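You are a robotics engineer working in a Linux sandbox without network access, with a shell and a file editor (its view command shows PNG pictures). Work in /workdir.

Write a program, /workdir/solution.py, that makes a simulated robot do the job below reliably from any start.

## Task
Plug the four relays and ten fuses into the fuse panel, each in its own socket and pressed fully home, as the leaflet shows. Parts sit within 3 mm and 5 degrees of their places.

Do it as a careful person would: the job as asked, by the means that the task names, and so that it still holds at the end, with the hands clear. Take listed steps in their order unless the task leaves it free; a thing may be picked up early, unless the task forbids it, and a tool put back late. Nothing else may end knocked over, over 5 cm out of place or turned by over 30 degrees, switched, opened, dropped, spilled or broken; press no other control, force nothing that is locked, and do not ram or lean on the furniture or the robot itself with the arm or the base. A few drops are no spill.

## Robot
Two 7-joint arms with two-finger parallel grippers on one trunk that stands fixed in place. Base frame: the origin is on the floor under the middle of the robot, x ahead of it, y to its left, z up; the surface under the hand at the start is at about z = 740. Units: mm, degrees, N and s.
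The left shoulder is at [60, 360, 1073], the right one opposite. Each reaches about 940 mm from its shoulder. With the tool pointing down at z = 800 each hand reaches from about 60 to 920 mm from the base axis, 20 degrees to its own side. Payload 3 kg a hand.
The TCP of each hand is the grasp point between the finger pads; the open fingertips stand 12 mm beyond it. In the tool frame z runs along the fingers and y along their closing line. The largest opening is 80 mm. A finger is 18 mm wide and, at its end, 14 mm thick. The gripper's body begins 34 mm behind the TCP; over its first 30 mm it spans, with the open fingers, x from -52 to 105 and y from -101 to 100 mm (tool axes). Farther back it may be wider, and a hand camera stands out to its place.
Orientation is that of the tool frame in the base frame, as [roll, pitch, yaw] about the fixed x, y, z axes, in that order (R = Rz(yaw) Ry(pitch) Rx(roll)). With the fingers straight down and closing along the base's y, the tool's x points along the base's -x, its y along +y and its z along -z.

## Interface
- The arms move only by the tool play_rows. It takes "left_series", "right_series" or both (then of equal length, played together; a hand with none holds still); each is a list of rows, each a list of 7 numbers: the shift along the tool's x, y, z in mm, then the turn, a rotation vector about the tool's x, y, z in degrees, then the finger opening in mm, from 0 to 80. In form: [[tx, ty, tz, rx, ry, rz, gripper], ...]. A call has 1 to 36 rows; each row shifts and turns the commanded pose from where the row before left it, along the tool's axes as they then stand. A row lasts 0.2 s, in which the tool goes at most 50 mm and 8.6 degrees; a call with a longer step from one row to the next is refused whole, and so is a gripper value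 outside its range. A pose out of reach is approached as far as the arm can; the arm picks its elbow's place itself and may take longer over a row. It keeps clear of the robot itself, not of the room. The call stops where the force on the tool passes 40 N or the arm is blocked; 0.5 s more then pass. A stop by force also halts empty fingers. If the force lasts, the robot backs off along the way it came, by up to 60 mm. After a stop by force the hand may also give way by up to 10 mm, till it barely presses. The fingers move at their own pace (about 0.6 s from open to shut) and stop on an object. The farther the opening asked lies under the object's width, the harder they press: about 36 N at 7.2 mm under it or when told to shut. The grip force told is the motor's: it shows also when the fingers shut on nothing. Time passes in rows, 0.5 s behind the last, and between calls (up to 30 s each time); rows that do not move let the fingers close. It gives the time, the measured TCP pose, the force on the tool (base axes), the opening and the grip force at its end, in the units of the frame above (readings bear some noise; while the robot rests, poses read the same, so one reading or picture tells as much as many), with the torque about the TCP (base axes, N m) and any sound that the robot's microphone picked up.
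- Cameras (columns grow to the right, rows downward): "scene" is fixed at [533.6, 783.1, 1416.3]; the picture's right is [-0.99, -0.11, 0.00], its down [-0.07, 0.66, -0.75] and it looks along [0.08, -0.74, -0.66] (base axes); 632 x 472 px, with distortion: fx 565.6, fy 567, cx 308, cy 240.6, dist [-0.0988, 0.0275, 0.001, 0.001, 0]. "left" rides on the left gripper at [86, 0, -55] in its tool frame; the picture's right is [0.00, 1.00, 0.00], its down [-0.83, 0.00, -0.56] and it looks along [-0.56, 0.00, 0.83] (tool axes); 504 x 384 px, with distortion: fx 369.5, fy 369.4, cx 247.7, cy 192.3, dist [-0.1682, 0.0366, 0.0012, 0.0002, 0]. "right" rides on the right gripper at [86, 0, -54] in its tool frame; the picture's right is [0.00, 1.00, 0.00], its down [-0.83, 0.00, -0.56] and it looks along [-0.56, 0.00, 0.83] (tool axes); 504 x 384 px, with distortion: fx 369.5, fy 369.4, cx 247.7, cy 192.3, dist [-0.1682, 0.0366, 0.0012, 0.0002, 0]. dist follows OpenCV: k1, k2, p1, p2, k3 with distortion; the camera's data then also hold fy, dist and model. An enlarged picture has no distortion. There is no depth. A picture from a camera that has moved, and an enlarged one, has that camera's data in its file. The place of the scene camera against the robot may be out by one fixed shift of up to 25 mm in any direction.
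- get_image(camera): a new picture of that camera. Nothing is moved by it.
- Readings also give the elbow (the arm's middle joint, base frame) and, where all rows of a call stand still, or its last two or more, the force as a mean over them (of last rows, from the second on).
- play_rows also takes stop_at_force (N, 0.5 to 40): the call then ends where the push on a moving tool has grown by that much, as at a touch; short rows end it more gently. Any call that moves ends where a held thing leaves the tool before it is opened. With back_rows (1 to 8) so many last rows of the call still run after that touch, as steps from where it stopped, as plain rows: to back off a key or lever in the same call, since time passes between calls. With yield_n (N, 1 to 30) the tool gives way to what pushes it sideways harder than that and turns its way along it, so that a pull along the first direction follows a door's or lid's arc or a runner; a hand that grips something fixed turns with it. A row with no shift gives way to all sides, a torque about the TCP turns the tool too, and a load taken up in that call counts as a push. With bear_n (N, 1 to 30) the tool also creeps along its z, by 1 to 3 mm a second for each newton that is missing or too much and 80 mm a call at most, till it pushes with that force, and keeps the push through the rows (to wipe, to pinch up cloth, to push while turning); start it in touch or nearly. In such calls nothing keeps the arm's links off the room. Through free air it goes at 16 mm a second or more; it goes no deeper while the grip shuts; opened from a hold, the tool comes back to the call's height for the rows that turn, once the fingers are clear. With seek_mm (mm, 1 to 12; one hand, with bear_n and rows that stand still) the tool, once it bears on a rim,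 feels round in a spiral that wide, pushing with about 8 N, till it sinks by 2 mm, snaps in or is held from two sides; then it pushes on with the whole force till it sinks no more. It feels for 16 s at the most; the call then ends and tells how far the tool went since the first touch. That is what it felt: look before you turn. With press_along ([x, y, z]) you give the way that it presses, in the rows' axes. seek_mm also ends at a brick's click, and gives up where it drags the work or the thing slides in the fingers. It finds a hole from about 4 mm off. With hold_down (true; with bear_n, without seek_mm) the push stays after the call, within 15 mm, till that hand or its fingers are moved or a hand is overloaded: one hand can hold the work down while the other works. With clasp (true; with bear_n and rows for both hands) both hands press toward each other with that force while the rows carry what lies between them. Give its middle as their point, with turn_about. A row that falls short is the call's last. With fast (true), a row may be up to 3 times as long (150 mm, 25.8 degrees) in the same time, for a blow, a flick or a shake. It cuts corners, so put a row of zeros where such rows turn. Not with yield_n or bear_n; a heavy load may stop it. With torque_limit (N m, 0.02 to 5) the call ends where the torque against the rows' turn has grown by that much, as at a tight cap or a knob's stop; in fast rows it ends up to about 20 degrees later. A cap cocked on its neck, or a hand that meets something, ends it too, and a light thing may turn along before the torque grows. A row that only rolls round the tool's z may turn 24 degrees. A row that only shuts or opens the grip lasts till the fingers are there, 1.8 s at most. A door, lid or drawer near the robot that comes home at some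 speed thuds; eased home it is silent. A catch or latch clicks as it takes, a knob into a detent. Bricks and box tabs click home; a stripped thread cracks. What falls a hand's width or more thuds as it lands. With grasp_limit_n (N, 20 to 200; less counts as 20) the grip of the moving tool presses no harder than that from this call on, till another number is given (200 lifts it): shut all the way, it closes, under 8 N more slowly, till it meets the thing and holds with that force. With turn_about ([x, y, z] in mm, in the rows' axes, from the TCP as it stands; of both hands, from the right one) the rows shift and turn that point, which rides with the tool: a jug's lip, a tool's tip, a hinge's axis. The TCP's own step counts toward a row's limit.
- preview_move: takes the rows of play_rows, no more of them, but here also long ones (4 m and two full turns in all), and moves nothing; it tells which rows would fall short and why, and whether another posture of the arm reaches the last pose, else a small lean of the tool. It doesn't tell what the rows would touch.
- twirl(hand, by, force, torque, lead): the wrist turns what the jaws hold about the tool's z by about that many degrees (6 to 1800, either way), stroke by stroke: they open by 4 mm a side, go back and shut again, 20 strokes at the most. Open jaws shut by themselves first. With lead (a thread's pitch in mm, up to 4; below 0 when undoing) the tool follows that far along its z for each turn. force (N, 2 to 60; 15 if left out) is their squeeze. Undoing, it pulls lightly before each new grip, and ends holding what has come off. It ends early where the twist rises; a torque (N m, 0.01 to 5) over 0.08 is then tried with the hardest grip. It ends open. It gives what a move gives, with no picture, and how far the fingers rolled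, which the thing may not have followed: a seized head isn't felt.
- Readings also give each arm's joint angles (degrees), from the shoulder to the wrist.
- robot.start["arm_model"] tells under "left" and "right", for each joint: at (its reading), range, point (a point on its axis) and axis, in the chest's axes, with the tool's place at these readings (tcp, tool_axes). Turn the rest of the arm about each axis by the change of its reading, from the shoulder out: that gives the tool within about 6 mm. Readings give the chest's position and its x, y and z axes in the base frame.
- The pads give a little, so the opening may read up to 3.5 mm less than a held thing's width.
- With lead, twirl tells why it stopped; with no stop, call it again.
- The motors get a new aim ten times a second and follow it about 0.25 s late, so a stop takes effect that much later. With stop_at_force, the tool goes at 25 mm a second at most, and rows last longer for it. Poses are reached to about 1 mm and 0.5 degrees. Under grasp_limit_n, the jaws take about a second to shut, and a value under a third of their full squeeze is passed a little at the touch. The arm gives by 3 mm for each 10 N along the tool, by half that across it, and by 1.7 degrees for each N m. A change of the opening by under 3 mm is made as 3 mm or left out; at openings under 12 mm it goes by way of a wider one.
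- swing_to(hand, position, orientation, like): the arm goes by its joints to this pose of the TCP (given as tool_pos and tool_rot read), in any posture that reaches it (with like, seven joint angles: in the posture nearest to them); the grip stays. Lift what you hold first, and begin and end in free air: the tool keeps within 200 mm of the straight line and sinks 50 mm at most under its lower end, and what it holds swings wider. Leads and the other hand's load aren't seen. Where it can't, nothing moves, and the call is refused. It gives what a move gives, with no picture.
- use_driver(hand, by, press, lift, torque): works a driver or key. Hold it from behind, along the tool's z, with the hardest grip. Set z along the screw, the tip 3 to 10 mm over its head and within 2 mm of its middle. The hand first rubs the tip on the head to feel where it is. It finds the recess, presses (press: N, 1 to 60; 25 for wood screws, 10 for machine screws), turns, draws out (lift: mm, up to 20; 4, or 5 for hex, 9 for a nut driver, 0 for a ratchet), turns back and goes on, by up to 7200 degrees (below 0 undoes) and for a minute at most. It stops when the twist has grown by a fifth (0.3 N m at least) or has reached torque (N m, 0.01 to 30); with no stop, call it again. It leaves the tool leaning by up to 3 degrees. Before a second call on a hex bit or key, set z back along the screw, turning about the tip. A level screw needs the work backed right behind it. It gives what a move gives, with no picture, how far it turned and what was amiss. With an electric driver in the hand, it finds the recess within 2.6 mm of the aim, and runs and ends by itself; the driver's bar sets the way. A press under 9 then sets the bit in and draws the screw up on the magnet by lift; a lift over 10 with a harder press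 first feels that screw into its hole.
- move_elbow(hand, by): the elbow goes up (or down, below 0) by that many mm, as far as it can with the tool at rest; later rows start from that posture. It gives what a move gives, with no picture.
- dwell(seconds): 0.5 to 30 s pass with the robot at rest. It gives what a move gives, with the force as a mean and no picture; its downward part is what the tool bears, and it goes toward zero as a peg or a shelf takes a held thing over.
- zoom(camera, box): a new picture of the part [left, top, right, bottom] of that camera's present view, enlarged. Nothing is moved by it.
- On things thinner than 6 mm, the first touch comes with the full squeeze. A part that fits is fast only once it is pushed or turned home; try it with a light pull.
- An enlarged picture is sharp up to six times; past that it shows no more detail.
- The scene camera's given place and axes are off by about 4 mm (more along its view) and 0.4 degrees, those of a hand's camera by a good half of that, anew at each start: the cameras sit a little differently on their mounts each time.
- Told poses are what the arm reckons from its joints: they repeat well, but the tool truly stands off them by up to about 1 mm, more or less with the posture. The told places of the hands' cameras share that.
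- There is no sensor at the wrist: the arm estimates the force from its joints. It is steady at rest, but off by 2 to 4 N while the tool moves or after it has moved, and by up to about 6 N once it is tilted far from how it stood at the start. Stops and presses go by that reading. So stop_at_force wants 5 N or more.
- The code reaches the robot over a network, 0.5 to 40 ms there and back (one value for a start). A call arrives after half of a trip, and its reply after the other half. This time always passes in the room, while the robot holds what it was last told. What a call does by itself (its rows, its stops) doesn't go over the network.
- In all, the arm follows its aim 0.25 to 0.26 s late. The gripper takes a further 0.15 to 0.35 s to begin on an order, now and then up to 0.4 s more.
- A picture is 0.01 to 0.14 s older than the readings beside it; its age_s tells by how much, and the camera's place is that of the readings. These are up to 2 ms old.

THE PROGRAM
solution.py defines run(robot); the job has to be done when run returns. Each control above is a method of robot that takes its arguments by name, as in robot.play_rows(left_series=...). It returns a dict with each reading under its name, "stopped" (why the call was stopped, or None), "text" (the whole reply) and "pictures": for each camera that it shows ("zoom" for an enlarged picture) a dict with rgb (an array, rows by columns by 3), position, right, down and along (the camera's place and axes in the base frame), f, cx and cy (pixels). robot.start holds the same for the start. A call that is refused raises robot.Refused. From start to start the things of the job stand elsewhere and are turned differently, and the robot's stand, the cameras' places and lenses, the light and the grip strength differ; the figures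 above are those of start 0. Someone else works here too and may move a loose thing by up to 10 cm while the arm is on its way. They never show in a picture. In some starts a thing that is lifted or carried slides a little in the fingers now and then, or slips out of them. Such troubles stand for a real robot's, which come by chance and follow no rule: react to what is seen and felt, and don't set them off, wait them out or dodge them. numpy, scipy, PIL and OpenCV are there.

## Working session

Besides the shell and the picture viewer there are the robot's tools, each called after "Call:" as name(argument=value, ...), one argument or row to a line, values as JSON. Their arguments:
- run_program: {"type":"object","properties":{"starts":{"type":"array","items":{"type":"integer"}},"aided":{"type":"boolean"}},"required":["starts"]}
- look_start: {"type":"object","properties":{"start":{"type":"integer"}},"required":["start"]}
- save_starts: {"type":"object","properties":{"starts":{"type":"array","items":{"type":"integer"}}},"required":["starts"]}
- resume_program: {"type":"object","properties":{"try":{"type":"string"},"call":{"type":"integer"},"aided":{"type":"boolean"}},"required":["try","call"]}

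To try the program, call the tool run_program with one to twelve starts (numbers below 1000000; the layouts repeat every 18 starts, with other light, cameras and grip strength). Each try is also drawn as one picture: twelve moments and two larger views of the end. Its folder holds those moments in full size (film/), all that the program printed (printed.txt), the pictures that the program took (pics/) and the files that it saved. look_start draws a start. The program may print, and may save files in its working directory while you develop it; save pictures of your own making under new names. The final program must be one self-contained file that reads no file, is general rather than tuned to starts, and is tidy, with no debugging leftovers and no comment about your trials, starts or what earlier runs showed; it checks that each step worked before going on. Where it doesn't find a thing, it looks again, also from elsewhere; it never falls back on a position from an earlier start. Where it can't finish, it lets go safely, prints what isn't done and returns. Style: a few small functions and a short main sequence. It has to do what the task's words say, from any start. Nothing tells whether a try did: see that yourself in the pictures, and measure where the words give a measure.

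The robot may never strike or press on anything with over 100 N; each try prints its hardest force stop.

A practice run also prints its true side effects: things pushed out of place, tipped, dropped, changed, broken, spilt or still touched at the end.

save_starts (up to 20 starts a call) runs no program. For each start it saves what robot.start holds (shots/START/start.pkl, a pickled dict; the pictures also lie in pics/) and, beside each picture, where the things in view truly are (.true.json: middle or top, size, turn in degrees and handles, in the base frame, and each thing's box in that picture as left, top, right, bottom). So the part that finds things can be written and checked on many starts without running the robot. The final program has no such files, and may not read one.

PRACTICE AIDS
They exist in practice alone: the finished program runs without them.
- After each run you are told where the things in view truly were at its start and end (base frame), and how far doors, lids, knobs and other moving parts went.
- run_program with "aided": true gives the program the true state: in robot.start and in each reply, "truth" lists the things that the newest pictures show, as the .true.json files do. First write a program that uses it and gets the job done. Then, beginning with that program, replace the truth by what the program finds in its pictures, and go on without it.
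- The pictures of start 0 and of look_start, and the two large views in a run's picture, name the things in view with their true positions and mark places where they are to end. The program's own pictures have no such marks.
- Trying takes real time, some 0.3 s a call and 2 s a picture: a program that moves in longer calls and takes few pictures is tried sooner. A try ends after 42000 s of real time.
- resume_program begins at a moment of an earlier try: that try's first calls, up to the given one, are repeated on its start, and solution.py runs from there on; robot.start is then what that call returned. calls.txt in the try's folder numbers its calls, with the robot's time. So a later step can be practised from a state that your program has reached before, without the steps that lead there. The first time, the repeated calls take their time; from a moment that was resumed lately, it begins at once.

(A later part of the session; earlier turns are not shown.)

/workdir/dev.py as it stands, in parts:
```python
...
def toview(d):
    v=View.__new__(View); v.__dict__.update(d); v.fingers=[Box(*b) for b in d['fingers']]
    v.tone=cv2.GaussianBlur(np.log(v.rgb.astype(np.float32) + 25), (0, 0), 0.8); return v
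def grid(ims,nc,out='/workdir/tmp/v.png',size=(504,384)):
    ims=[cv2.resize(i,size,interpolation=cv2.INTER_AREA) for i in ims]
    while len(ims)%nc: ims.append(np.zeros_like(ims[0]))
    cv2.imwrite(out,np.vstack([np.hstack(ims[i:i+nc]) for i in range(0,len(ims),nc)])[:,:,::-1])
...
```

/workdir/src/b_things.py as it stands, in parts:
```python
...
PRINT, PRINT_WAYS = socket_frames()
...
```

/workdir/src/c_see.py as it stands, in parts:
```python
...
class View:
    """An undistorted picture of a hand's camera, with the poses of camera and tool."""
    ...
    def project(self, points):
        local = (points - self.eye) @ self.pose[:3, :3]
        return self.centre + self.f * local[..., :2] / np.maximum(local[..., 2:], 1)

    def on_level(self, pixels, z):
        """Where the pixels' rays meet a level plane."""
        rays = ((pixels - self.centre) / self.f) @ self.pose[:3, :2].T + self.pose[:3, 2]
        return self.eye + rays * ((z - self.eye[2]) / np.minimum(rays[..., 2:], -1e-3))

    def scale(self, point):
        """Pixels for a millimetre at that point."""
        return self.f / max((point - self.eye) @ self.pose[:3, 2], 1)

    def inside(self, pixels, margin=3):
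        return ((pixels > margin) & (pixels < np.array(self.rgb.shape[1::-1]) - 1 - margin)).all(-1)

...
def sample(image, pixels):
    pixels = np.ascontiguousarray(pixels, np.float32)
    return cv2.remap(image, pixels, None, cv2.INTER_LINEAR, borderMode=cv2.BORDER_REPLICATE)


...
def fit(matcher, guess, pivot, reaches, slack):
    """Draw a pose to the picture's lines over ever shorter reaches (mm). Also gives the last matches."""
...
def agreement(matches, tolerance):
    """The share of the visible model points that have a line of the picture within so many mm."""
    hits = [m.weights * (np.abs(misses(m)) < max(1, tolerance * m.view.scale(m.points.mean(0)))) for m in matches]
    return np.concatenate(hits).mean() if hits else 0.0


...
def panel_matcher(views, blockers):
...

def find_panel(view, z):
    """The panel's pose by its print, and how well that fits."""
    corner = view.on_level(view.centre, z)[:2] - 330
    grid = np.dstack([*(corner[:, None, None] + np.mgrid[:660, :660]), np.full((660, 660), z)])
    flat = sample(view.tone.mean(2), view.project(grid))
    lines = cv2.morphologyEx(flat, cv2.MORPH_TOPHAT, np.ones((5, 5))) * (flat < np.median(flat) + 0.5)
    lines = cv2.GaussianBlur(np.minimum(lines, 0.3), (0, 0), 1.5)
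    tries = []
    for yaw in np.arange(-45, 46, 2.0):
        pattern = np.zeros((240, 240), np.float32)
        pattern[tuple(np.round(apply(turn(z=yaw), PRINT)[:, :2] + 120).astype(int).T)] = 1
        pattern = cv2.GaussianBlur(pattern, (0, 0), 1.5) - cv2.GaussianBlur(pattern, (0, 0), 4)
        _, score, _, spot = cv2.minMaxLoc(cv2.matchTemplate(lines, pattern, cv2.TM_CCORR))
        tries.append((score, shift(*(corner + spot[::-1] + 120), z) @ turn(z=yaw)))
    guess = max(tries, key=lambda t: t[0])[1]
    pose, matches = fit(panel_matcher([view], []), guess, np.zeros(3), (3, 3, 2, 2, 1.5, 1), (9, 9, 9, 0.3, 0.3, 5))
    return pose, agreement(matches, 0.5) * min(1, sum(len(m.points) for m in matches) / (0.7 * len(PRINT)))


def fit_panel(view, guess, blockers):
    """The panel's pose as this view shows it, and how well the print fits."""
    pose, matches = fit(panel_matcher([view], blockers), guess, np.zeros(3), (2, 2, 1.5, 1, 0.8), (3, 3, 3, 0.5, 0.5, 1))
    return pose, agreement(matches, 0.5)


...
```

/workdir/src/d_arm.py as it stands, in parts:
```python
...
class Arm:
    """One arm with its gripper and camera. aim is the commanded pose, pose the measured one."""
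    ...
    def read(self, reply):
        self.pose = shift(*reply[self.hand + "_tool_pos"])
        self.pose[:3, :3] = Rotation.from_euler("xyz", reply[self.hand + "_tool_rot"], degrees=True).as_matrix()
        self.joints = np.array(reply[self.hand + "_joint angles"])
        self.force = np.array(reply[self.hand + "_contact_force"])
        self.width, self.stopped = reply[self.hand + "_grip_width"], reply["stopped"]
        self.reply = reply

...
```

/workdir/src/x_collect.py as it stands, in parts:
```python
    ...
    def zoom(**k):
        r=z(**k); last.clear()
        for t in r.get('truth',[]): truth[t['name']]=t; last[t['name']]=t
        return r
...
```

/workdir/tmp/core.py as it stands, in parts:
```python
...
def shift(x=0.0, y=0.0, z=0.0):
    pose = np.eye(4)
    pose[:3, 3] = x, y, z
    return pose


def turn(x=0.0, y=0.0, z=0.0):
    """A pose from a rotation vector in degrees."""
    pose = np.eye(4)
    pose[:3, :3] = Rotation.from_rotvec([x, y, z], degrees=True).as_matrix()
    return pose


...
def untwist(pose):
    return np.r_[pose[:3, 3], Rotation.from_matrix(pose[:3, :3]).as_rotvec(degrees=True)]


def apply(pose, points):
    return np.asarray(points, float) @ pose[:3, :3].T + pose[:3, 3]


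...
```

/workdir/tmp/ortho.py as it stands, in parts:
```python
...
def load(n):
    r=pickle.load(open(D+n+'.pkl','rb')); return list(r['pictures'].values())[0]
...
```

Call:
run_program(
  starts=[8,9,10,11,12,13,14,15,16,17],
  aided=true,
)

```text
start 8: the program crashed; ended at 65 s after 50 calls; force stops 0; side effects: none; picture: runs/011_start8/film.png
truly, at the start (base frame, mm): black relay middle [580.0, 471.0, 754.0], turned 147.0 degrees; green relay middle [390.0, 239.0, 754.0], turned 24.0 degrees; grey relay middle [719.0, 278.0, 754.0], turned 79.0 degrees; yellow relay middle [690.0, 479.0, 754.0], turned -63.0 degrees; blue maxi fuse middle [706.0, -67.0, 744.0], turned 175.0 degrees; orange maxi fuse middle [743.0, -167.0, 744.0], turned -8.0 degrees; green maxi fuse middle [648.0, -290.0, 744.0], turned -157.0 degrees; red maxi fuse middle [452.0, -292.0, 744.0], turned 101.0 degrees; yellow blade fuse middle [666.0, -147.0, 743.0], turned 166.0 degrees; red blade fuse middle [392.0, -83.0, 743.0], turned -104.0 degrees; green blade fuse middle [459.0, -220.0, 743.0], turned -84.0 degrees; brown blade fuse middle [459.0, -49.0, 743.0], turned 66.0 degrees; purple blade fuse middle [417.0, 50.0, 743.0], turned -146.0 degrees; fuse holder middle [585.0, -175.0, 749.0], turned -90.0 degrees; relay holder middle [585.0, 355.0, 749.0], turned -90.0 degrees; leaflet middle [860.0, 213.0, 873.0], turned -89.0 degrees
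truly, at the end (base frame, mm): black relay middle [580.0, 471.0, 754.0], turned 147.0 degrees; green relay middle [390.0, 239.0, 754.0], turned 24.0 degrees; grey relay middle [719.0, 278.0, 754.0], turned 79.0 degrees; yellow relay middle [690.0, 479.0, 754.0], turned -63.0 degrees; blue maxi fuse middle [706.0, -67.0, 744.0], turned 175.0 degrees; orange maxi fuse middle [743.0, -167.0, 744.0], turned -8.0 degrees; green maxi fuse middle [648.0, -290.0, 744.0], turned -157.0 degrees; red maxi fuse middle [452.0, -292.0, 744.0], turned 101.0 degrees; yellow blade fuse middle [666.0, -147.0, 743.0], turned 166.0 degrees; red blade fuse middle [392.0, -83.0, 743.0], turned -104.0 degrees; green blade fuse middle [459.0, -220.0, 743.0], turned -84.0 degrees; brown blade fuse middle [459.0, -49.0, 743.0], turned 66.0 degrees; purple blade fuse middle [417.0, 50.0, 743.0], turned -146.0 degrees; relay holder middle [585.0, 355.0, 749.0], turned -90.0 degrees; fuse holder middle [585.0, -175.0, 749.0], turned -90.0 degrees; leaflet middle [860.0, 213.0, 873.0], turned -89.0 degrees
panel [583.62  98.61 790.61   0.14  -0.03   0.25] 0.98913693
touch True [553.2 128.6 802.3] [-0.5 -1.5  0.8]
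cal [ 1.13  2.42  0.81  0.18 -0.01  0.06] [585.16  99.64 790.29   0.02  -0.01   0.18]
grey relay [134.4  177.91 -36.39] out of reach
touch True [555.3  69.8 802.4] [ 0.8 -0.5  1.5]
Traceback (most recent call last):
  File "solution.py", line 651, in run
    a.mount,panel=calibrate(views,panel); print('cal',untwist(a.mount),untwist(panel))
                  ~~~~~~~~~^^^^^^^^^^^^^
  File "solution.py", line 432, in calibrate
    raise Trouble("the panel's print is not clear")
<run_path>.Trouble: the panel's print is not clear

start 9: the program ran to its end; ended at 147 s after 110 calls; force stops 0; side effects: none; picture: runs/011_start9/film.png
truly, at the start (base frame, mm): black relay middle [573.0, 477.0, 754.0], turned -5.0 degrees; green relay middle [705.0, 230.0, 754.0], turned -37.0 degrees; grey relay middle [428.0, 222.0, 754.0], turned 56.0 degrees; yellow relay middle [701.0, 405.0, 754.0], turned 24.0 degrees; blue maxi fuse middle [512.0, -322.0, 744.0], turned -14.0 degrees; orange maxi fuse middle [697.0, -218.0, 744.0], turned 48.0 degrees; green maxi fuse middle [417.0, -132.0, 744.0], turned 94.0 degrees; red maxi fuse middle [671.0, 154.0, 749.0], turned 0.0 degrees; yellow blade fuse middle [416.0, -43.0, 743.0], turned -13.0 degrees; red blade fuse middle [571.0, -37.0, 749.0], turned -49.0 degrees; green blade fuse middle [452.0, 110.0, 743.0], turned 48.0 degrees; brown blade fuse middle [409.0, 113.0, 743.0], turned 94.0 degrees; blue blade fuse middle [544.0, -68.0, 743.0], turned -96.0 degrees; purple blade fuse middle [635.0, -74.0, 743.0], turned 109.0 degrees; fuse holder middle [585.0, -175.0, 749.0], turned -90.0 degrees; relay holder middle [585.0, 355.0, 749.0], turned -90.0 degrees
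truly, at the end (base frame, mm): black relay middle [573.0, 477.0, 754.0], turned -5.0 degrees; green relay middle [705.0, 230.0, 754.0], turned -37.0 degrees; grey relay middle [428.0, 222.0, 754.0], turned 56.0 degrees; yellow relay middle [701.0, 405.0, 754.0], turned 24.0 degrees; blue maxi fuse middle [512.0, -322.0, 744.0], turned -14.0 degrees; orange maxi fuse middle [697.0, -218.0, 744.0], turned 48.0 degrees; green maxi fuse middle [417.0, -132.0, 744.0], turned 94.0 degrees; red maxi fuse middle [671.0, 154.0, 749.0], turned 0.0 degrees; yellow blade fuse middle [416.0, -43.0, 743.0], turned -13.0 degrees; red blade fuse middle [571.0, -37.0, 749.0], turned -49.0 degrees; green blade fuse middle [452.0, 110.0, 743.0], turned 48.0 degrees; brown blade fuse middle [409.0, 113.0, 743.0], turned 94.0 degrees; blue blade fuse middle [544.0, -68.0, 743.0], turned -96.0 degrees; purple blade fuse middle [635.0, -74.0, 743.0], turned 109.0 degrees; relay holder middle [585.0, 355.0, 749.0], turned -90.0 degrees
panel [582.11  99.67 792.38   0.05  -0.17  -0.1 ] 0.98783314
touch True [552.3 129.5 802.2] [ 0.8 -1.7  2.2]
cal [ 0.76  1.78  2.93  0.12 -0.01 -0.03] [584.11 100.17 790.19   0.     0.    -0.03]
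touch True [553.9  69.8 802.4] [0.2 0.4 0.1]
cal [ 0.25 -2.06 -2.59  0.04 -0.16 -0.11] [585.75 100.9  790.38   0.     0.    -0.18]

start 10: the program crashed; ended at 72 s after 50 calls; force stops 0; side effects: none; picture: runs/011_start10/film.png
truly, at the start (base frame, mm): black relay middle [602.0, 49.0, 760.0], turned 179.0 degrees; green relay middle [819.0, 100.0, 754.0], turned 95.0 degrees; grey relay middle [803.0, 167.0, 754.0], turned 18.0 degrees; yellow relay middle [741.0, 363.0, 754.0], turned 45.0 degrees; blue maxi fuse middle [841.0, -252.0, 744.0], turned -134.0 degrees; orange maxi fuse middle [703.0, -475.0, 744.0], turned 176.0 degrees; green maxi fuse middle [770.0, -46.0, 750.0], turned -3.0 degrees; red maxi fuse middle [477.0, -201.0, 744.0], turned -69.0 degrees; yellow blade fuse middle [490.0, -126.0, 743.0], turned -15.0 degrees; red blade fuse middle [571.0, -343.0, 743.0], turned 42.0 degrees; green blade fuse middle [510.0, -70.0, 743.0], turned 112.0 degrees; brown blade fuse middle [548.0, -142.0, 743.0], turned 103.0 degrees; blue blade fuse middle [595.0, -39.0, 752.0], turned 76.0 degrees; purple blade fuse middle [818.0, -392.0, 743.0], turned -119.0 degrees; fuse holder middle [685.0, -275.0, 749.0], turned -90.0 degrees; relay holder middle [685.0, 255.0, 749.0], turned -90.0 degrees
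truly, at the end (base frame, mm): black relay middle [602.0, 49.0, 760.0], turned 179.0 degrees; green relay middle [819.0, 100.0, 754.0], turned 95.0 degrees; grey relay middle [803.0, 167.0, 754.0], turned 18.0 degrees; yellow relay middle [741.0, 363.0, 754.0], turned 45.0 degrees; blue maxi fuse middle [841.0, -252.0, 744.0], turned -134.0 degrees; orange maxi fuse middle [703.0, -475.0, 744.0], turned 176.0 degrees; green maxi fuse middle [770.0, -46.0, 750.0], turned -3.0 degrees; red maxi fuse middle [477.0, -201.0, 744.0], turned -69.0 degrees; yellow blade fuse middle [490.0, -126.0, 743.0], turned -15.0 degrees; red blade fuse middle [571.0, -343.0, 743.0], turned 42.0 degrees; green blade fuse middle [510.0, -70.0, 743.0], turned 112.0 degrees; brown blade fuse middle [548.0, -142.0, 743.0], turned 103.0 degrees; blue blade fuse middle [595.0, -39.0, 752.0], turned 76.0 degrees; purple blade fuse middle [818.0, -392.0, 743.0], turned -119.0 degrees; relay holder middle [685.0, 255.0, 749.0], turned -90.0 degrees; fuse holder middle [685.0, -275.0, 749.0], turned -90.0 degrees
panel [685.05  -1.97 793.34   0.14   0.36  -0.03] 0.97225124
touch True [654.7  28.1 802.5] [-0.8 -1.9  3.5]
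cal [ 1.62 -1.15  2.96 -0.15 -0.04 -0.03] [686.47  -0.54 790.51   0.     0.     0.05]
green relay [132.62 100.42 -36.5 ] out of reach
touch True [656.1 -30.3 802.3] [0.7 0.1 0.9]
Traceback (most recent call last):
  File "solution.py", line 651, in run
    a.mount,panel=calibrate(views,panel); print('cal',untwist(a.mount),untwist(panel))
                  ~~~~~~~~~^^^^^^^^^^^^^
  File "solution.py", line 432, in calibrate
    raise Trouble("the panel's print is not clear")
<run_path>.Trouble: the panel's print is not clear

start 11: the program ran to its end; ended at 134 s after 103 calls; force stops 0; side effects: none; picture: runs/011_start11/film.png
truly, at the start (base frame, mm): black relay middle [612.0, 105.0, 754.0], turned 8.0 degrees; green relay middle [588.0, 8.0, 754.0], turned -42.0 degrees; grey relay middle [867.0, 418.0, 754.0], turned -164.0 degrees; yellow relay middle [827.0, 239.0, 754.0], turned 65.0 degrees; blue maxi fuse middle [878.0, -214.0, 744.0], turned -152.0 degrees; orange maxi fuse middle [780.0, -117.0, 744.0], turned -163.0 degrees; green maxi fuse middle [823.0, 73.0, 749.0], turned 0.0 degrees; red maxi fuse middle [543.0, -75.0, 744.0], turned -122.0 degrees; yellow blade fuse middle [600.0, -247.0, 743.0], turned -57.0 degrees; red blade fuse middle [770.0, -368.0, 743.0], turned 133.0 degrees; green blade fuse middle [819.0, -29.0, 745.0], turned 4.0 degrees; brown blade fuse middle [819.0, -337.0, 743.0], turned 82.0 degrees; blue blade fuse middle [862.0, -95.0, 743.0], turned -45.0 degrees; purple blade fuse middle [813.0, -191.0, 743.0], turned 133.0 degrees; fuse holder middle [735.0, -225.0, 749.0], turned -90.0 degrees; relay holder middle [735.0, 305.0, 749.0], turned -90.0 degrees
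truly, at the end (base frame, mm): black relay middle [612.0, 105.0, 754.0], turned 8.0 degrees; green relay middle [588.0, 8.0, 754.0], turned -42.0 degrees; grey relay middle [867.0, 418.0, 754.0], turned -164.0 degrees; yellow relay middle [827.0, 239.0, 754.0], turned 65.0 degrees; blue maxi fuse middle [878.0, -214.0, 744.0], turned -152.0 degrees; orange maxi fuse middle [780.0, -117.0, 744.0], turned -163.0 degrees; green maxi fuse middle [823.0, 73.0, 749.0], turned 0.0 degrees; red maxi fuse middle [543.0, -75.0, 744.0], turned -122.0 degrees; yellow blade fuse middle [600.0, -247.0, 743.0], turned -57.0 degrees; red blade fuse middle [770.0, -368.0, 743.0], turned 133.0 degrees; green blade fuse middle [819.0, -29.0, 745.0], turned 4.0 degrees; brown blade fuse middle [819.0, -337.0, 743.0], turned 82.0 degrees; blue blade fuse middle [862.0, -95.0, 743.0], turned -45.0 degrees; purple blade fuse middle [813.0, -191.0, 743.0], turned 133.0 degrees
panel [734.53  48.08 792.3    0.21  -0.02  -0.21] 0.8424186
touch True [704.4  77.9 802.5] [-0.7 -1.  -0.6]
cal [ 0.54 -0.39  1.72  0.04  0.01 -0.01] [734.61  49.31 790.5    0.01   0.    -0.28]
touch True [704.4  20.  802.6] [ 2.   1.4 -1.8]
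cal [ 0.67  2.82 -4.59  0.16 -0.02 -0.03] [734.27  50.38 790.58   0.02  -0.    -0.16]
blue blade fuse [ 128.14 -145.03  -47.54] out of reach

start 12: the program ran to its end; ended at 138 s after 103 calls; force stops 0; side effects: none; picture: runs/011_start12/film.png
truly, at the start (base frame, mm): black relay middle [488.0, 289.0, 754.0], turned -84.0 degrees; green relay middle [496.0, 34.0, 758.0], turned 180.0 degrees; grey relay middle [695.0, 233.0, 754.0], turned -25.0 degrees; yellow relay middle [493.0, 398.0, 754.0], turned -128.0 degrees; blue maxi fuse middle [344.0, -94.0, 744.0], turned -70.0 degrees; orange maxi fuse middle [707.0, -94.0, 744.0], turned -84.0 degrees; green maxi fuse middle [468.0, -141.0, 744.0], turned -23.0 degrees; red maxi fuse middle [735.0, -225.0, 744.0], turned 114.0 degrees; yellow blade fuse middle [459.0, -227.0, 743.0], turned 118.0 degrees; red blade fuse middle [688.0, -374.0, 743.0], turned 176.0 degrees; green blade fuse middle [765.0, -292.0, 743.0], turned 17.0 degrees; brown blade fuse middle [511.0, -74.0, 749.0], turned -179.0 degrees; blue blade fuse middle [443.0, 28.0, 743.0], turned 137.0 degrees; purple blade fuse middle [694.0, 96.0, 743.0], turned 173.0 degrees; fuse holder middle [585.0, -225.0, 749.0], turned -90.0 degrees; relay holder middle [585.0, 305.0, 749.0], turned -90.0 degrees
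truly, at the end (base frame, mm): black relay middle [488.0, 289.0, 754.0], turned -84.0 degrees; green relay middle [496.0, 34.0, 758.0], turned 180.0 degrees; grey relay middle [695.0, 233.0, 754.0], turned -25.0 degrees; yellow relay middle [493.0, 398.0, 754.0], turned -128.0 degrees; blue maxi fuse middle [344.0, -94.0, 744.0], turned -70.0 degrees; orange maxi fuse middle [707.0, -94.0, 744.0], turned -84.0 degrees; green maxi fuse middle [468.0, -141.0, 744.0], turned -23.0 degrees; red maxi fuse middle [735.0, -225.0, 744.0], turned 114.0 degrees; yellow blade fuse middle [459.0, -227.0, 743.0], turned 118.0 degrees; red blade fuse middle [688.0, -374.0, 743.0], turned 176.0 degrees; green blade fuse middle [765.0, -292.0, 743.0], turned 17.0 degrees; brown blade fuse middle [511.0, -74.0, 749.0], turned -179.0 degrees; blue blade fuse middle [443.0, 28.0, 743.0], turned 137.0 degrees; purple blade fuse middle [694.0, 96.0, 743.0], turned 173.0 degrees; relay holder middle [585.0, 305.0, 749.0], turned -90.0 degrees; fuse holder middle [585.0, -225.0, 749.0], turned -90.0 degrees
panel [583.49  51.57 790.37  -0.03   0.     0.3 ] 0.97176206
touch True [553.2  81.6 802.4] [1.5 0.6 1.1]
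cal [-0.42  1.32  0.49  0.06 -0.01  0.  ] [584.72  51.13 790.39  -0.     0.     0.26]
touch True [554.3  21.4 802.7] [0.2 1.2 1.4]
cal [ 0.82 -0.23 -1.6   0.14 -0.07 -0.08] [585.94  50.67 790.68   0.     0.    -0.12]
red maxi fuse [ 149.64 -275.36  -46.66] out of reach
green blade fuse [ 179.78 -342.29  -47.66] no free way for the arm

start 13: the program crashed; ended at 18 s after 13 calls; force stops 0; side effects: none; picture: runs/011_start13/film.png
truly, at the start (base frame, mm): black relay middle [558.0, 131.0, 754.0], turned 115.0 degrees; green relay middle [920.0, 212.0, 754.0], turned 93.0 degrees; grey relay middle [528.0, 22.0, 754.0], turned -107.0 degrees; yellow relay middle [846.0, 143.0, 754.0], turned 139.0 degrees; blue maxi fuse middle [612.0, -214.0, 744.0], turned -37.0 degrees; orange maxi fuse middle [789.0, -460.0, 744.0], turned -14.0 degrees; green maxi fuse middle [617.0, -418.0, 744.0], turned 23.0 degrees; red maxi fuse middle [839.0, -277.0, 744.0], turned -90.0 degrees; yellow blade fuse middle [607.0, -58.0, 743.0], turned 179.0 degrees; red blade fuse middle [611.0, -131.0, 743.0], turned 14.0 degrees; brown blade fuse middle [583.0, -4.0, 743.0], turned 117.0 degrees; blue blade fuse middle [850.0, -363.0, 743.0], turned -154.0 degrees; purple blade fuse middle [529.0, -245.0, 743.0], turned -12.0 degrees; relay holder middle [735.0, 205.0, 749.0], turned -90.0 degrees; fuse holder middle [735.0, -325.0, 749.0], turned -90.0 degrees
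truly, at the end (base frame, mm): black relay middle [558.0, 131.0, 754.0], turned 115.0 degrees; green relay middle [920.0, 212.0, 754.0], turned 93.0 degrees; grey relay middle [528.0, 22.0, 754.0], turned -107.0 degrees; yellow relay middle [846.0, 143.0, 754.0], turned 139.0 degrees; blue maxi fuse middle [612.0, -214.0, 744.0], turned -37.0 degrees; orange maxi fuse middle [789.0, -460.0, 744.0], turned -14.0 degrees; green maxi fuse middle [617.0, -418.0, 744.0], turned 23.0 degrees; red maxi fuse middle [839.0, -277.0, 744.0], turned -90.0 degrees; yellow blade fuse middle [607.0, -58.0, 743.0], turned 179.0 degrees; red blade fuse middle [611.0, -131.0, 743.0], turned 14.0 degrees; brown blade fuse middle [583.0, -4.0, 743.0], turned 117.0 degrees; blue blade fuse middle [850.0, -363.0, 743.0], turned -154.0 degrees; purple blade fuse middle [529.0, -245.0, 743.0], turned -12.0 degrees; relay holder middle [735.0, 205.0, 749.0], turned -90.0 degrees; fuse holder middle [735.0, -325.0, 749.0], turned -90.0 degrees; leaflet middle [1025.0, -101.0, 873.0], turned -80.0 degrees
panel [738.34 -49.83 787.7   -0.01   0.13  -0.13] 0.95669395
touch True [708.7 -20.4 802.2] [ 0.7  0.6 -0.6]
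Traceback (most recent call last):
  File "solution.py", line 651, in run
    a.mount,panel=calibrate(views,panel); print('cal',untwist(a.mount),untwist(panel))
                  ~~~~~~~~~^^^^^^^^^^^^^
  File "solution.py", line 432, in calibrate
    raise Trouble("the panel's print is not clear")
<run_path>.Trouble: the panel's print is not clear

start 14: the program ran to its end; ended at 141 s after 104 calls; force stops 0; side effects: none; picture: runs/011_start14/film.png
truly, at the start (base frame, mm): black relay middle [442.0, 333.0, 754.0], turned -118.0 degrees; green relay middle [538.0, 454.0, 754.0], turned -101.0 degrees; grey relay middle [790.0, 329.0, 754.0], turned 101.0 degrees; yellow relay middle [755.0, 568.0, 754.0], turned 104.0 degrees; blue maxi fuse middle [779.0, 83.0, 748.0], turned 0.0 degrees; orange maxi fuse middle [767.0, 44.0, 750.0], turned 0.0 degrees; green maxi fuse middle [757.0, -5.0, 746.0], turned -76.0 degrees; red maxi fuse middle [809.0, 242.0, 744.0], turned 171.0 degrees; yellow blade fuse middle [682.0, -292.0, 743.0], turned -53.0 degrees; red blade fuse middle [516.0, -75.0, 743.0], turned -50.0 degrees; green blade fuse middle [829.0, -30.0, 743.0], turned -54.0 degrees; brown blade fuse middle [732.0, -244.0, 743.0], turned 95.0 degrees; blue blade fuse middle [560.0, -165.0, 743.0], turned -92.0 degrees; purple blade fuse middle [667.0, 16.0, 749.0], turned -92.0 degrees; fuse holder middle [685.0, -125.0, 749.0], turned -90.0 degrees; relay holder middle [685.0, 405.0, 749.0], turned -90.0 degrees
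truly, at the end (base frame, mm): black relay middle [442.0, 333.0, 754.0], turned -118.0 degrees; green relay middle [538.0, 454.0, 754.0], turned -101.0 degrees; grey relay middle [790.0, 329.0, 754.0], turned 101.0 degrees; yellow relay middle [755.0, 568.0, 754.0], turned 104.0 degrees; blue maxi fuse middle [779.0, 83.0, 748.0], turned 0.0 degrees; orange maxi fuse middle [767.0, 44.0, 750.0], turned 0.0 degrees; green maxi fuse middle [757.0, -5.0, 746.0], turned -76.0 degrees; red maxi fuse middle [809.0, 242.0, 744.0], turned 171.0 degrees; yellow blade fuse middle [682.0, -292.0, 743.0], turned -53.0 degrees; red blade fuse middle [516.0, -75.0, 743.0], turned -50.0 degrees; green blade fuse middle [829.0, -30.0, 743.0], turned -54.0 degrees; brown blade fuse middle [732.0, -244.0, 743.0], turned 95.0 degrees; blue blade fuse middle [560.0, -165.0, 743.0], turned -92.0 degrees; purple blade fuse middle [667.0, 16.0, 749.0], turned -92.0 degrees; relay holder middle [685.0, 405.0, 749.0], turned -90.0 degrees
panel [683.16 149.08 790.96   0.05   0.08   0.18] 0.9494811
touch True [653.4 179.3 802.4] [-1.3  1.1  1.8]
cal [-0.35  1.79  1.68 -0.02 -0.    0.03] [685.99 148.93 790.4    0.    -0.     0.12]
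touch True [655.9 119.  801.4] [-0.9  0.2  0.9]
cal [1.31 0.74 0.95 0.02 0.1  0.01] [684.68 148.58 789.4   -0.01   0.    -0.32]
green blade fuse [ 145.33 -177.75  -46.41] out of reach

start 15: the program ran to its end; ended at 124 s after 101 calls; force stops 0; side effects: none; picture: runs/011_start15/film.png
truly, at the start (base frame, mm): black relay middle [531.0, 356.0, 754.0], turned -16.0 degrees; green relay middle [544.0, 122.0, 754.0], turned 120.0 degrees; grey relay middle [583.0, 196.0, 754.0], turned -75.0 degrees; yellow relay middle [843.0, 323.0, 754.0], turned -105.0 degrees; blue maxi fuse middle [530.0, -191.0, 744.0], turned 1.0 degrees; orange maxi fuse middle [528.0, 27.0, 744.0], turned 75.0 degrees; green maxi fuse middle [564.0, -297.0, 744.0], turned -12.0 degrees; red maxi fuse middle [860.0, -264.0, 744.0], turned 44.0 degrees; yellow blade fuse middle [797.0, -231.0, 743.0], turned 79.0 degrees; red blade fuse middle [610.0, 86.0, 749.0], turned 178.0 degrees; green blade fuse middle [794.0, -99.0, 743.0], turned -96.0 degrees; brown blade fuse middle [638.0, -389.0, 743.0], turned 169.0 degrees; blue blade fuse middle [494.0, -31.0, 743.0], turned 151.0 degrees; purple blade fuse middle [560.0, -77.0, 743.0], turned 76.0 degrees; fuse holder middle [685.0, -275.0, 749.0], turned -90.0 degrees; relay holder middle [685.0, 255.0, 749.0], turned -90.0 degrees
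truly, at the end (base frame, mm): black relay middle [531.0, 356.0, 754.0], turned -16.0 degrees; green relay middle [544.0, 122.0, 754.0], turned 120.0 degrees; grey relay middle [583.0, 196.0, 754.0], turned -75.0 degrees; yellow relay middle [843.0, 323.0, 754.0], turned -105.0 degrees; blue maxi fuse middle [530.0, -191.0, 744.0], turned 1.0 degrees; orange maxi fuse middle [528.0, 27.0, 744.0], turned 75.0 degrees; green maxi fuse middle [564.0, -297.0, 744.0], turned -12.0 degrees; red maxi fuse middle [860.0, -264.0, 744.0], turned 44.0 degrees; yellow blade fuse middle [797.0, -231.0, 743.0], turned 79.0 degrees; red blade fuse middle [610.0, 86.0, 749.0], turned 178.0 degrees; green blade fuse middle [794.0, -99.0, 743.0], turned -96.0 degrees; brown blade fuse middle [638.0, -389.0, 743.0], turned 169.0 degrees; blue blade fuse middle [494.0, -31.0, 743.0], turned 151.0 degrees; purple blade fuse middle [560.0, -77.0, 743.0], turned 76.0 degrees
panel [685.57  -0.05 792.6   -0.12   0.28  -0.08] 0.80511636
touch True [655.4  30.2 802. ] [1.8 0.  0.9]
cal [-0.42 -0.61  1.86  0.    0.11  0.04] [686.13   0.6  790.01  -0.01   0.01  -0.07]
yellow relay [156.51 322.58 -35.95] out of reach
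touch True [656.2 -29.4 802.1] [ 1.2 -1.9  0.7]
cal [ 0.07  0.52  1.05  0.03 -0.04 -0.02] [685.07  -2.   790.1   -0.01   0.01  -0.08]
red maxi fuse [ 175.32 -261.73  -46.12] out of reach

start 16: the program crashed; ended at 18 s after 13 calls; force stops 0; side effects: none; picture: runs/011_start16/film.png
truly, at the start (base frame, mm): black relay middle [448.0, 57.0, 754.0], turned 150.0 degrees; green relay middle [466.0, 122.0, 754.0], turned 154.0 degrees; grey relay middle [710.0, 84.0, 754.0], turned -10.0 degrees; yellow relay middle [601.0, 389.0, 754.0], turned 41.0 degrees; blue maxi fuse middle [376.0, -170.0, 744.0], turned 38.0 degrees; orange maxi fuse middle [694.0, -194.0, 744.0], turned -94.0 degrees; green maxi fuse middle [729.0, -125.0, 744.0], turned 178.0 degrees; red maxi fuse middle [529.0, -135.0, 750.0], turned -76.0 degrees; yellow blade fuse middle [651.0, -141.0, 749.0], turned -80.0 degrees; red blade fuse middle [805.0, -281.0, 743.0], turned -11.0 degrees; green blade fuse middle [557.0, -423.0, 743.0], turned -85.0 degrees; brown blade fuse middle [399.0, -111.0, 743.0], turned 138.0 degrees; blue blade fuse middle [724.0, -358.0, 743.0], turned 163.0 degrees; purple blade fuse middle [617.0, -180.0, 743.0], turned 134.0 degrees; relay holder middle [585.0, 255.0, 749.0], turned -90.0 degrees; fuse holder middle [585.0, -275.0, 749.0], turned -90.0 degrees
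truly, at the end (base frame, mm): black relay middle [448.0, 57.0, 754.0], turned 150.0 degrees; green relay middle [466.0, 122.0, 754.0], turned 154.0 degrees; grey relay middle [710.0, 84.0, 754.0], turned -10.0 degrees; yellow relay middle [601.0, 389.0, 754.0], turned 41.0 degrees; blue maxi fuse middle [376.0, -170.0, 744.0], turned 38.0 degrees; orange maxi fuse middle [694.0, -194.0, 744.0], turned -94.0 degrees; green maxi fuse middle [729.0, -125.0, 744.0], turned 178.0 degrees; red maxi fuse middle [529.0, -135.0, 750.0], turned -76.0 degrees; yellow blade fuse middle [651.0, -141.0, 749.0], turned -80.0 degrees; red blade fuse middle [805.0, -281.0, 743.0], turned -11.0 degrees; green blade fuse middle [557.0, -423.0, 743.0], turned -85.0 degrees; brown blade fuse middle [399.0, -111.0, 743.0], turned 138.0 degrees; blue blade fuse middle [724.0, -358.0, 743.0], turned 163.0 degrees; purple blade fuse middle [617.0, -180.0, 743.0], turned 134.0 degrees; relay holder middle [585.0, 255.0, 749.0], turned -90.0 degrees; fuse holder middle [585.0, -275.0, 749.0], turned -90.0 degrees
panel [585.96  -3.91 786.48  -0.04  -0.03  -0.09] 0.999108
touch True [555.6  26.3 801.8] [-0.1  1.5 -0.9]
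Traceback (most recent call last):
  File "solution.py", line 651, in run
    a.mount,panel=calibrate(views,panel); print('cal',untwist(a.mount),untwist(panel))
                  ~~~~~~~~~^^^^^^^^^^^^^
  File "solution.py", line 432, in calibrate
    raise Trouble("the panel's print is not clear")
<run_path>.Trouble: the panel's print is not clear

start 17: the program crashed; ended at 19 s after 13 calls; force stops 0; side effects: none; picture: runs/011_start17/film.png
truly, at the start (base frame, mm): black relay middle [836.0, 336.0, 754.0], turned -68.0 degrees; green relay middle [589.0, 319.0, 754.0], turned 46.0 degrees; grey relay middle [476.0, 266.0, 754.0], turned 105.0 degrees; yellow relay middle [553.0, 116.0, 754.0], turned -91.0 degrees; blue maxi fuse middle [547.0, 6.0, 744.0], turned 120.0 degrees; orange maxi fuse middle [846.0, -118.0, 744.0], turned 56.0 degrees; green maxi fuse middle [780.0, -255.0, 744.0], turned -2.0 degrees; red maxi fuse middle [820.0, -49.0, 744.0], turned -79.0 degrees; yellow blade fuse middle [574.0, -165.0, 743.0], turned 123.0 degrees; red blade fuse middle [775.0, -141.0, 743.0], turned -168.0 degrees; green blade fuse middle [791.0, -95.0, 743.0], turned -71.0 degrees; brown blade fuse middle [817.0, 246.0, 743.0], turned 139.0 degrees; blue blade fuse middle [725.0, -326.0, 743.0], turned 43.0 degrees; purple blade fuse middle [653.0, 13.0, 749.0], turned -103.0 degrees; fuse holder middle [685.0, -125.0, 749.0], turned -90.0 degrees; relay holder middle [685.0, 405.0, 749.0], turned -90.0 degrees
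truly, at the end (base frame, mm): black relay middle [836.0, 336.0, 754.0], turned -68.0 degrees; green relay middle [589.0, 319.0, 754.0], turned 46.0 degrees; grey relay middle [476.0, 266.0, 754.0], turned 105.0 degrees; yellow relay middle [553.0, 116.0, 754.0], turned -91.0 degrees; blue maxi fuse middle [547.0, 6.0, 744.0], turned 120.0 degrees; orange maxi fuse middle [846.0, -118.0, 744.0], turned 56.0 degrees; green maxi fuse middle [780.0, -255.0, 744.0], turned -2.0 degrees; red maxi fuse middle [820.0, -49.0, 744.0], turned -79.0 degrees; yellow blade fuse middle [574.0, -165.0, 743.0], turned 123.0 degrees; red blade fuse middle [775.0, -141.0, 743.0], turned -168.0 degrees; green blade fuse middle [791.0, -95.0, 743.0], turned -71.0 degrees; brown blade fuse middle [817.0, 246.0, 743.0], turned 139.0 degrees; blue blade fuse middle [725.0, -326.0, 743.0], turned 43.0 degrees; purple blade fuse middle [653.0, 13.0, 749.0], turned -103.0 degrees; relay holder middle [685.0, 405.0, 749.0], turned -90.0 degrees; fuse holder middle [685.0, -125.0, 749.0], turned -90.0 degrees
panel [685.62 149.79 792.57   0.     0.06   0.17] 0.9514257
touch True [656.  179.8 802.6] [-0.7 -0.4  0.5]
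Traceback (most recent call last):
  File "solution.py", line 651, in run
    a.mount,panel=calibrate(views,panel); print('cal',untwist(a.mount),untwist(panel))
                  ~~~~~~~~~^^^^^^^^^^^^^
  File "solution.py", line 432, in calibrate
    raise Trouble("the panel's print is not clear")
<run_path>.Trouble: the panel's print is not clear
```

```bash
cd /workdir && cat > tmp/t3.py <<'E'
import sys,json; sys.path.insert(0,'/workdir')
from dev import *
from types import SimpleNamespace as NS
ims=[]
for st,h in ((8,'right'),(10,'right'),(13,'left'),(16,'left'),(17,'left')):
    s=pickle.load(open(f'shots/{st}/start.pkl','rb'))
    arm=Arm(NS(start=s),h)
    for f in sorted(glob.glob(f'runs/011_start{st}/pics/*zoom.json'))[-3:]:
        j=json.load(open(f)); j['rgb']=cv2.imread(f[:-4]+'png')[:,:,::-1]
        v=View(j,arm)
        p,q=find_panel(v,790.3); print(st,'  find',untwist(p),q)
        im=v.rgb.copy()
        for x,y in v.project(apply(p,PRINT)): cv2.circle(im,(int(x),int(y)),1,(255,0,0),-1)
        ims.append(im)
grid(ims,5,size=(378,288))
E
python3 tmp/t3.py
```

```text
8   find [576.35 101.73 788.65  -0.     0.11  -0.15] 0.46836278
8   find [574.23 103.78 788.93  -0.17   0.16  -0.07] 0.48463926
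8   find [576.1   99.9  789.15   0.15   0.03  -0.05] 0.46198097
10   find [676.97  -0.33 783.38  -0.06  -0.07  -0.2 ] 0.4686861
10   find [684.91   1.25 784.04   0.06  -0.03  -0.26] 1.0
10   find [677.73  -3.12 784.55   0.09  -0.13  -0.3 ] 0.47332272
13   find [739.37 -48.78 786.6   -0.12   0.05  -0.06] 1.0
13   find [728.35 -52.81 786.82   0.01  -0.24   0.2 ] 0.4787657
13   find [726.61 -47.66 787.67  -0.16   0.11  -0.09] 0.48179337
16   find [575.01  -3.89 785.53  -0.11   0.03  -0.09] 0.45663556
16   find [572.97  -4.93 786.23   0.04  -0.08  -0.04] 0.4765719
16   find [587.53  -0.71 786.47  -0.11  -0.04  -0.21] 1.0
17   find [686.   149.99 792.19  -0.02  -0.24   0.05] 1.0
17   find [673.84 148.9  792.62  -0.08  -0.19   0.17] 0.45984435
17   find [674.55 150.78 793.06  -0.01   0.07   0.15] 0.48575112
```

View /workdir/tmp/v.png

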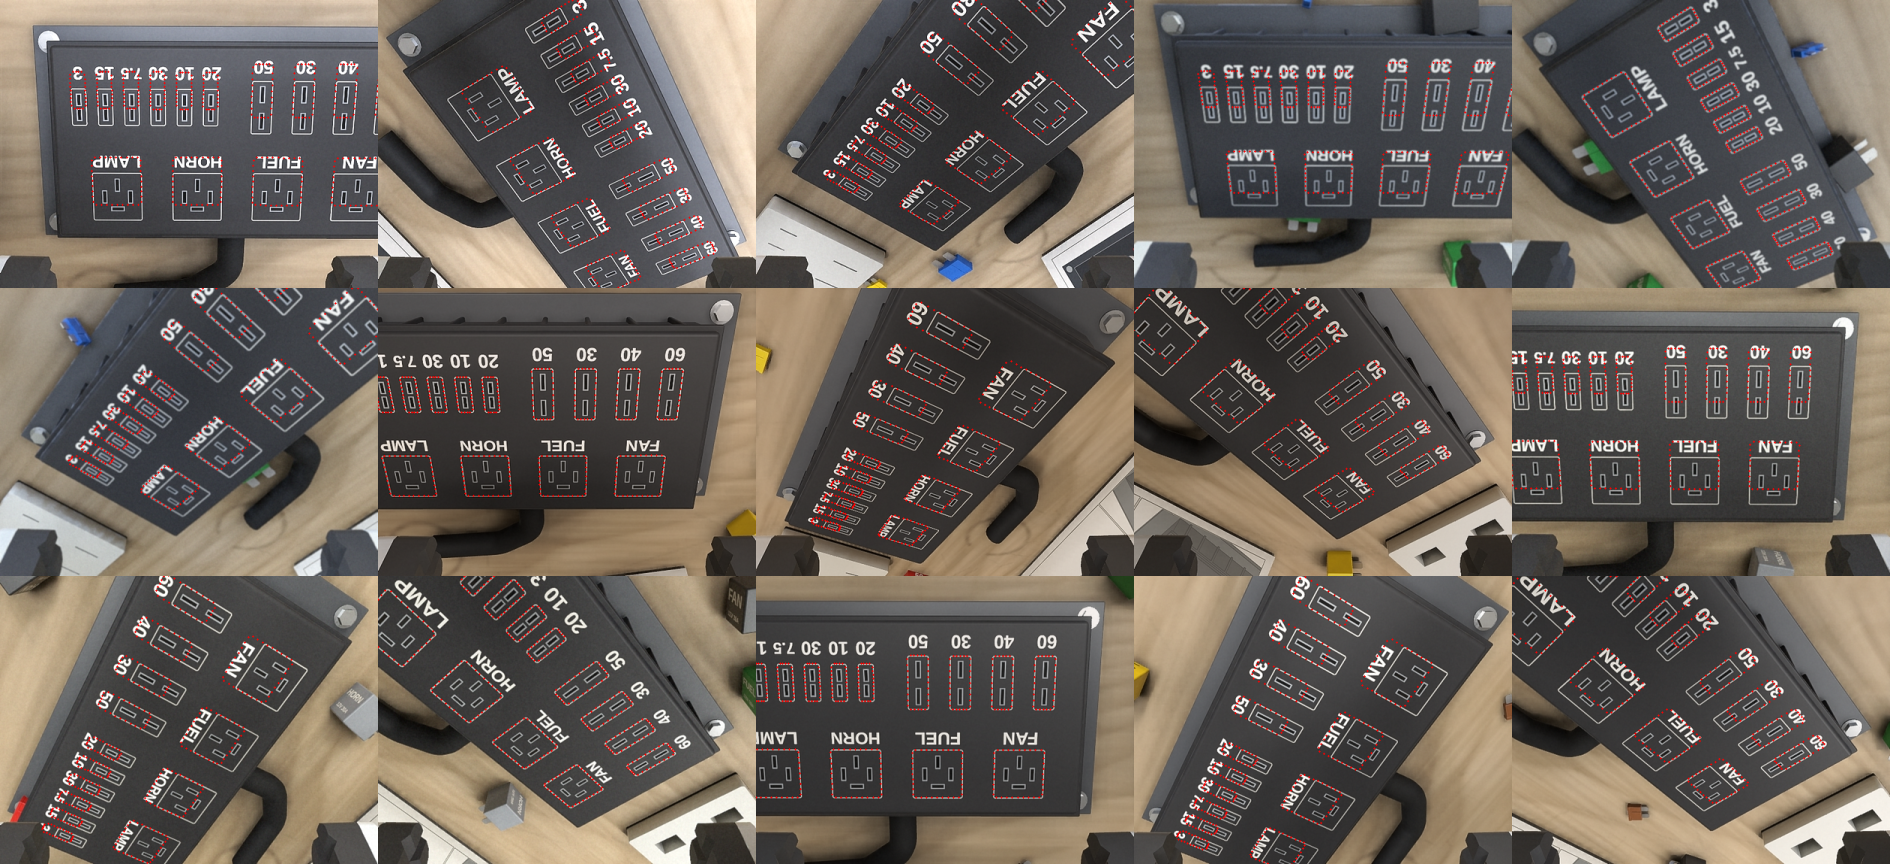

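```bash
cd /workdir && python3 - <<'E'
s=open('src/c_see.py').read()
i=s.index('def find_panel('); j=s.index('def fit_panel(')
s=s[:i]+'''def level_grid(centre, reach, step):
    """A square of points on the centre's level, indexed by x and y."""
    steps = np.arange(-reach, reach + step / 2, step)
    return centre + np.stack(np.meshgrid(steps, steps, [0.0], indexing="ij"), -1)[:, :, 0]


def best_places(image, grid, pattern, yaws, count):
    """The poses at which a pattern fits best on an image of the grid, with their scores."""
    size, places = len(pattern), []
    image = np.pad(image.astype(np.float32), size // 2)
    for yaw in yaws:
        turned = cv2.warpAffine(pattern.astype(np.float32), cv2.getRotationMatrix2D((size // 2,) * 2, yaw, 1), (size, size))
        score = cv2.matchTemplate(image, turned, cv2.TM_CCORR) / pattern[pattern > 0].sum()
        peaks = np.argwhere((score == cv2.dilate(score, np.ones((7, 7)))) & (score >= 0.6 * score.max()))
        places += [(score[i, j], shift(*grid[i, j]) @ turn(z=yaw)) for i, j in peaks[:200]]
    return sorted(places, key=lambda place: -place[0])[:count]


def find_panel(view, z):
    """The panel's pose by its print, and how well that fits."""
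    grid = level_grid(view.on_level(view.centre, z), 260, 1)
    grey = cv2.GaussianBlur(view.tone.mean(2), (0, 0), 0.3 * view.scale(grid[260, 260]))
    flat = sample(grey, view.project(grid))
    lines = np.minimum(cv2.morphologyEx(flat, cv2.MORPH_TOPHAT, np.ones((4, 4))), 0.15) * view.inside(view.project(grid))
    pattern = np.zeros((241, 241))
    pattern[tuple(np.round(PRINT[:, :2] + 120).astype(int).T)] = 1
    pattern = cv2.GaussianBlur(pattern, (0, 0), 1.3) - cv2.GaussianBlur(pattern, (0, 0), 3)
    tries = []
    for _, guess in best_places(lines, grid, pattern, np.arange(-30, 31, 2.0), 8):
        pose, matches = fit(panel_matcher([view], []), guess, np.zeros(3), (3, 3, 2, 2, 1.5, 1), (9, 9, 9, 0.3, 0.3, 5))
        tries.append((pose, agreement(matches, 0.5) * min(1, sum(len(m.points) for m in matches) / (0.7 * len(PRINT)))))
    return max(tries, key=lambda found: found[1])


'''+s[j:]
open('src/c_see.py','w').write(s)
E
python3 tmp/t3.py; cat > tmp/data.py <<'E'
import sys; sys.path.insert(0,'/workdir')
from dev import *
import os,re
def datasets():
    out={}
    for f in sorted(glob.glob('/workdir/runs/0*/data.pkl')):
        n,s=re.findall(r'(\d+)_start(\d+)',f)[0]
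        if int(n)>=9: out[int(s)]=f
    return dict(sorted(out.items()))
def load(s): return pickle.load(open(datasets()[s],'rb'))
E
python3 - <<'E'
import sys; sys.path.insert(0,'/workdir/tmp')
from data import *
for s in datasets():
    d=load(s); t=time.time()
    print(s,[round(float(find_panel(toview(v),790.3)[1]),2) for v in [d['first']]+d['cal'][0][0]+d['cal'][1][0]],round(time.time()-t,1))
E
```

```text
8   find [586.54 101.72 788.58  -0.04   0.15  -0.15] 1.0
8   find [584.48 103.74 788.95  -0.18   0.01  -0.17] 1.0
8   find [586.18  99.89 789.18   0.19   0.15  -0.12] 1.0
10   find [686.93  -0.38 783.4   -0.03  -0.1   -0.25] 1.0
10   find [684.91   1.25 784.04   0.06  -0.03  -0.26] 1.0
10   find [687.38  -3.24 784.28  -0.07  -0.12  -0.24] 1.0
13   find [739.37 -48.78 786.6   -0.12   0.05  -0.06] 1.0
13   find [738.64 -52.82 786.81   0.02   0.1   -0.11] 1.0
13   find [737.14 -47.62 787.42  -0.03  -0.13  -0.23] 1.0
16   find [585.13  -3.9  785.49  -0.16   0.05  -0.13] 1.0
16   find [583.11  -5.   786.09  -0.02   0.09  -0.15] 1.0
16   find [587.53  -0.71 786.47  -0.11  -0.04  -0.21] 1.0
17   find [686.   149.99 792.19  -0.02  -0.24   0.05] 1.0
17   find [683.94 148.86 792.48  -0.15  -0.07   0.1 ] 1.0
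17   find [685.06 150.84 792.88   0.1   -0.17   0.02] 1.0
0 [0.98, 1.0, 0.99, 1.0, 1.0, 1.0, 1.0] 5.4
1 [1.0, 1.0, 1.0, 1.0, 1.0, 1.0, 1.0] 5.9
2 [0.99, 1.0, 0.99, 1.0, 1.0, 1.0, 1.0] 5.5
3 [0.99, 1.0, 1.0, 1.0, 1.0, 1.0, 1.0] 4.6
4 [0.85, 1.0, 1.0, 1.0, 1.0, 1.0, 1.0] 5.3
5 [0.97, 1.0, 1.0, 1.0, 1.0, 1.0, 1.0] 4.0
6 [0.96, 1.0, 1.0, 1.0, 1.0, 1.0, 1.0] 5.9
7 [0.96, 1.0, 1.0, 1.0, 1.0, 1.0, 1.0] 5.6
9 [0.99, 1.0, 1.0, 1.0, 1.0, 1.0, 1.0] 6.5
11 [0.84, 1.0, 1.0, 1.0, 1.0, 1.0, 1.0] 6.2
12 [0.97, 1.0, 1.0, 1.0, 1.0, 1.0, 1.0] 6.4
14 [0.95, 1.0, 1.0, 1.0, 1.0, 1.0, 1.0] 5.9
15 [0.81, 1.0, 1.0, 1.0, 1.0, 1.0, 1.0] 6.4
```

```bash
cd /workdir && cat src/[a-w]_*.py src/x_collect.py > solution.py; python3 -c "import solution"
```

```text
(no output)
```

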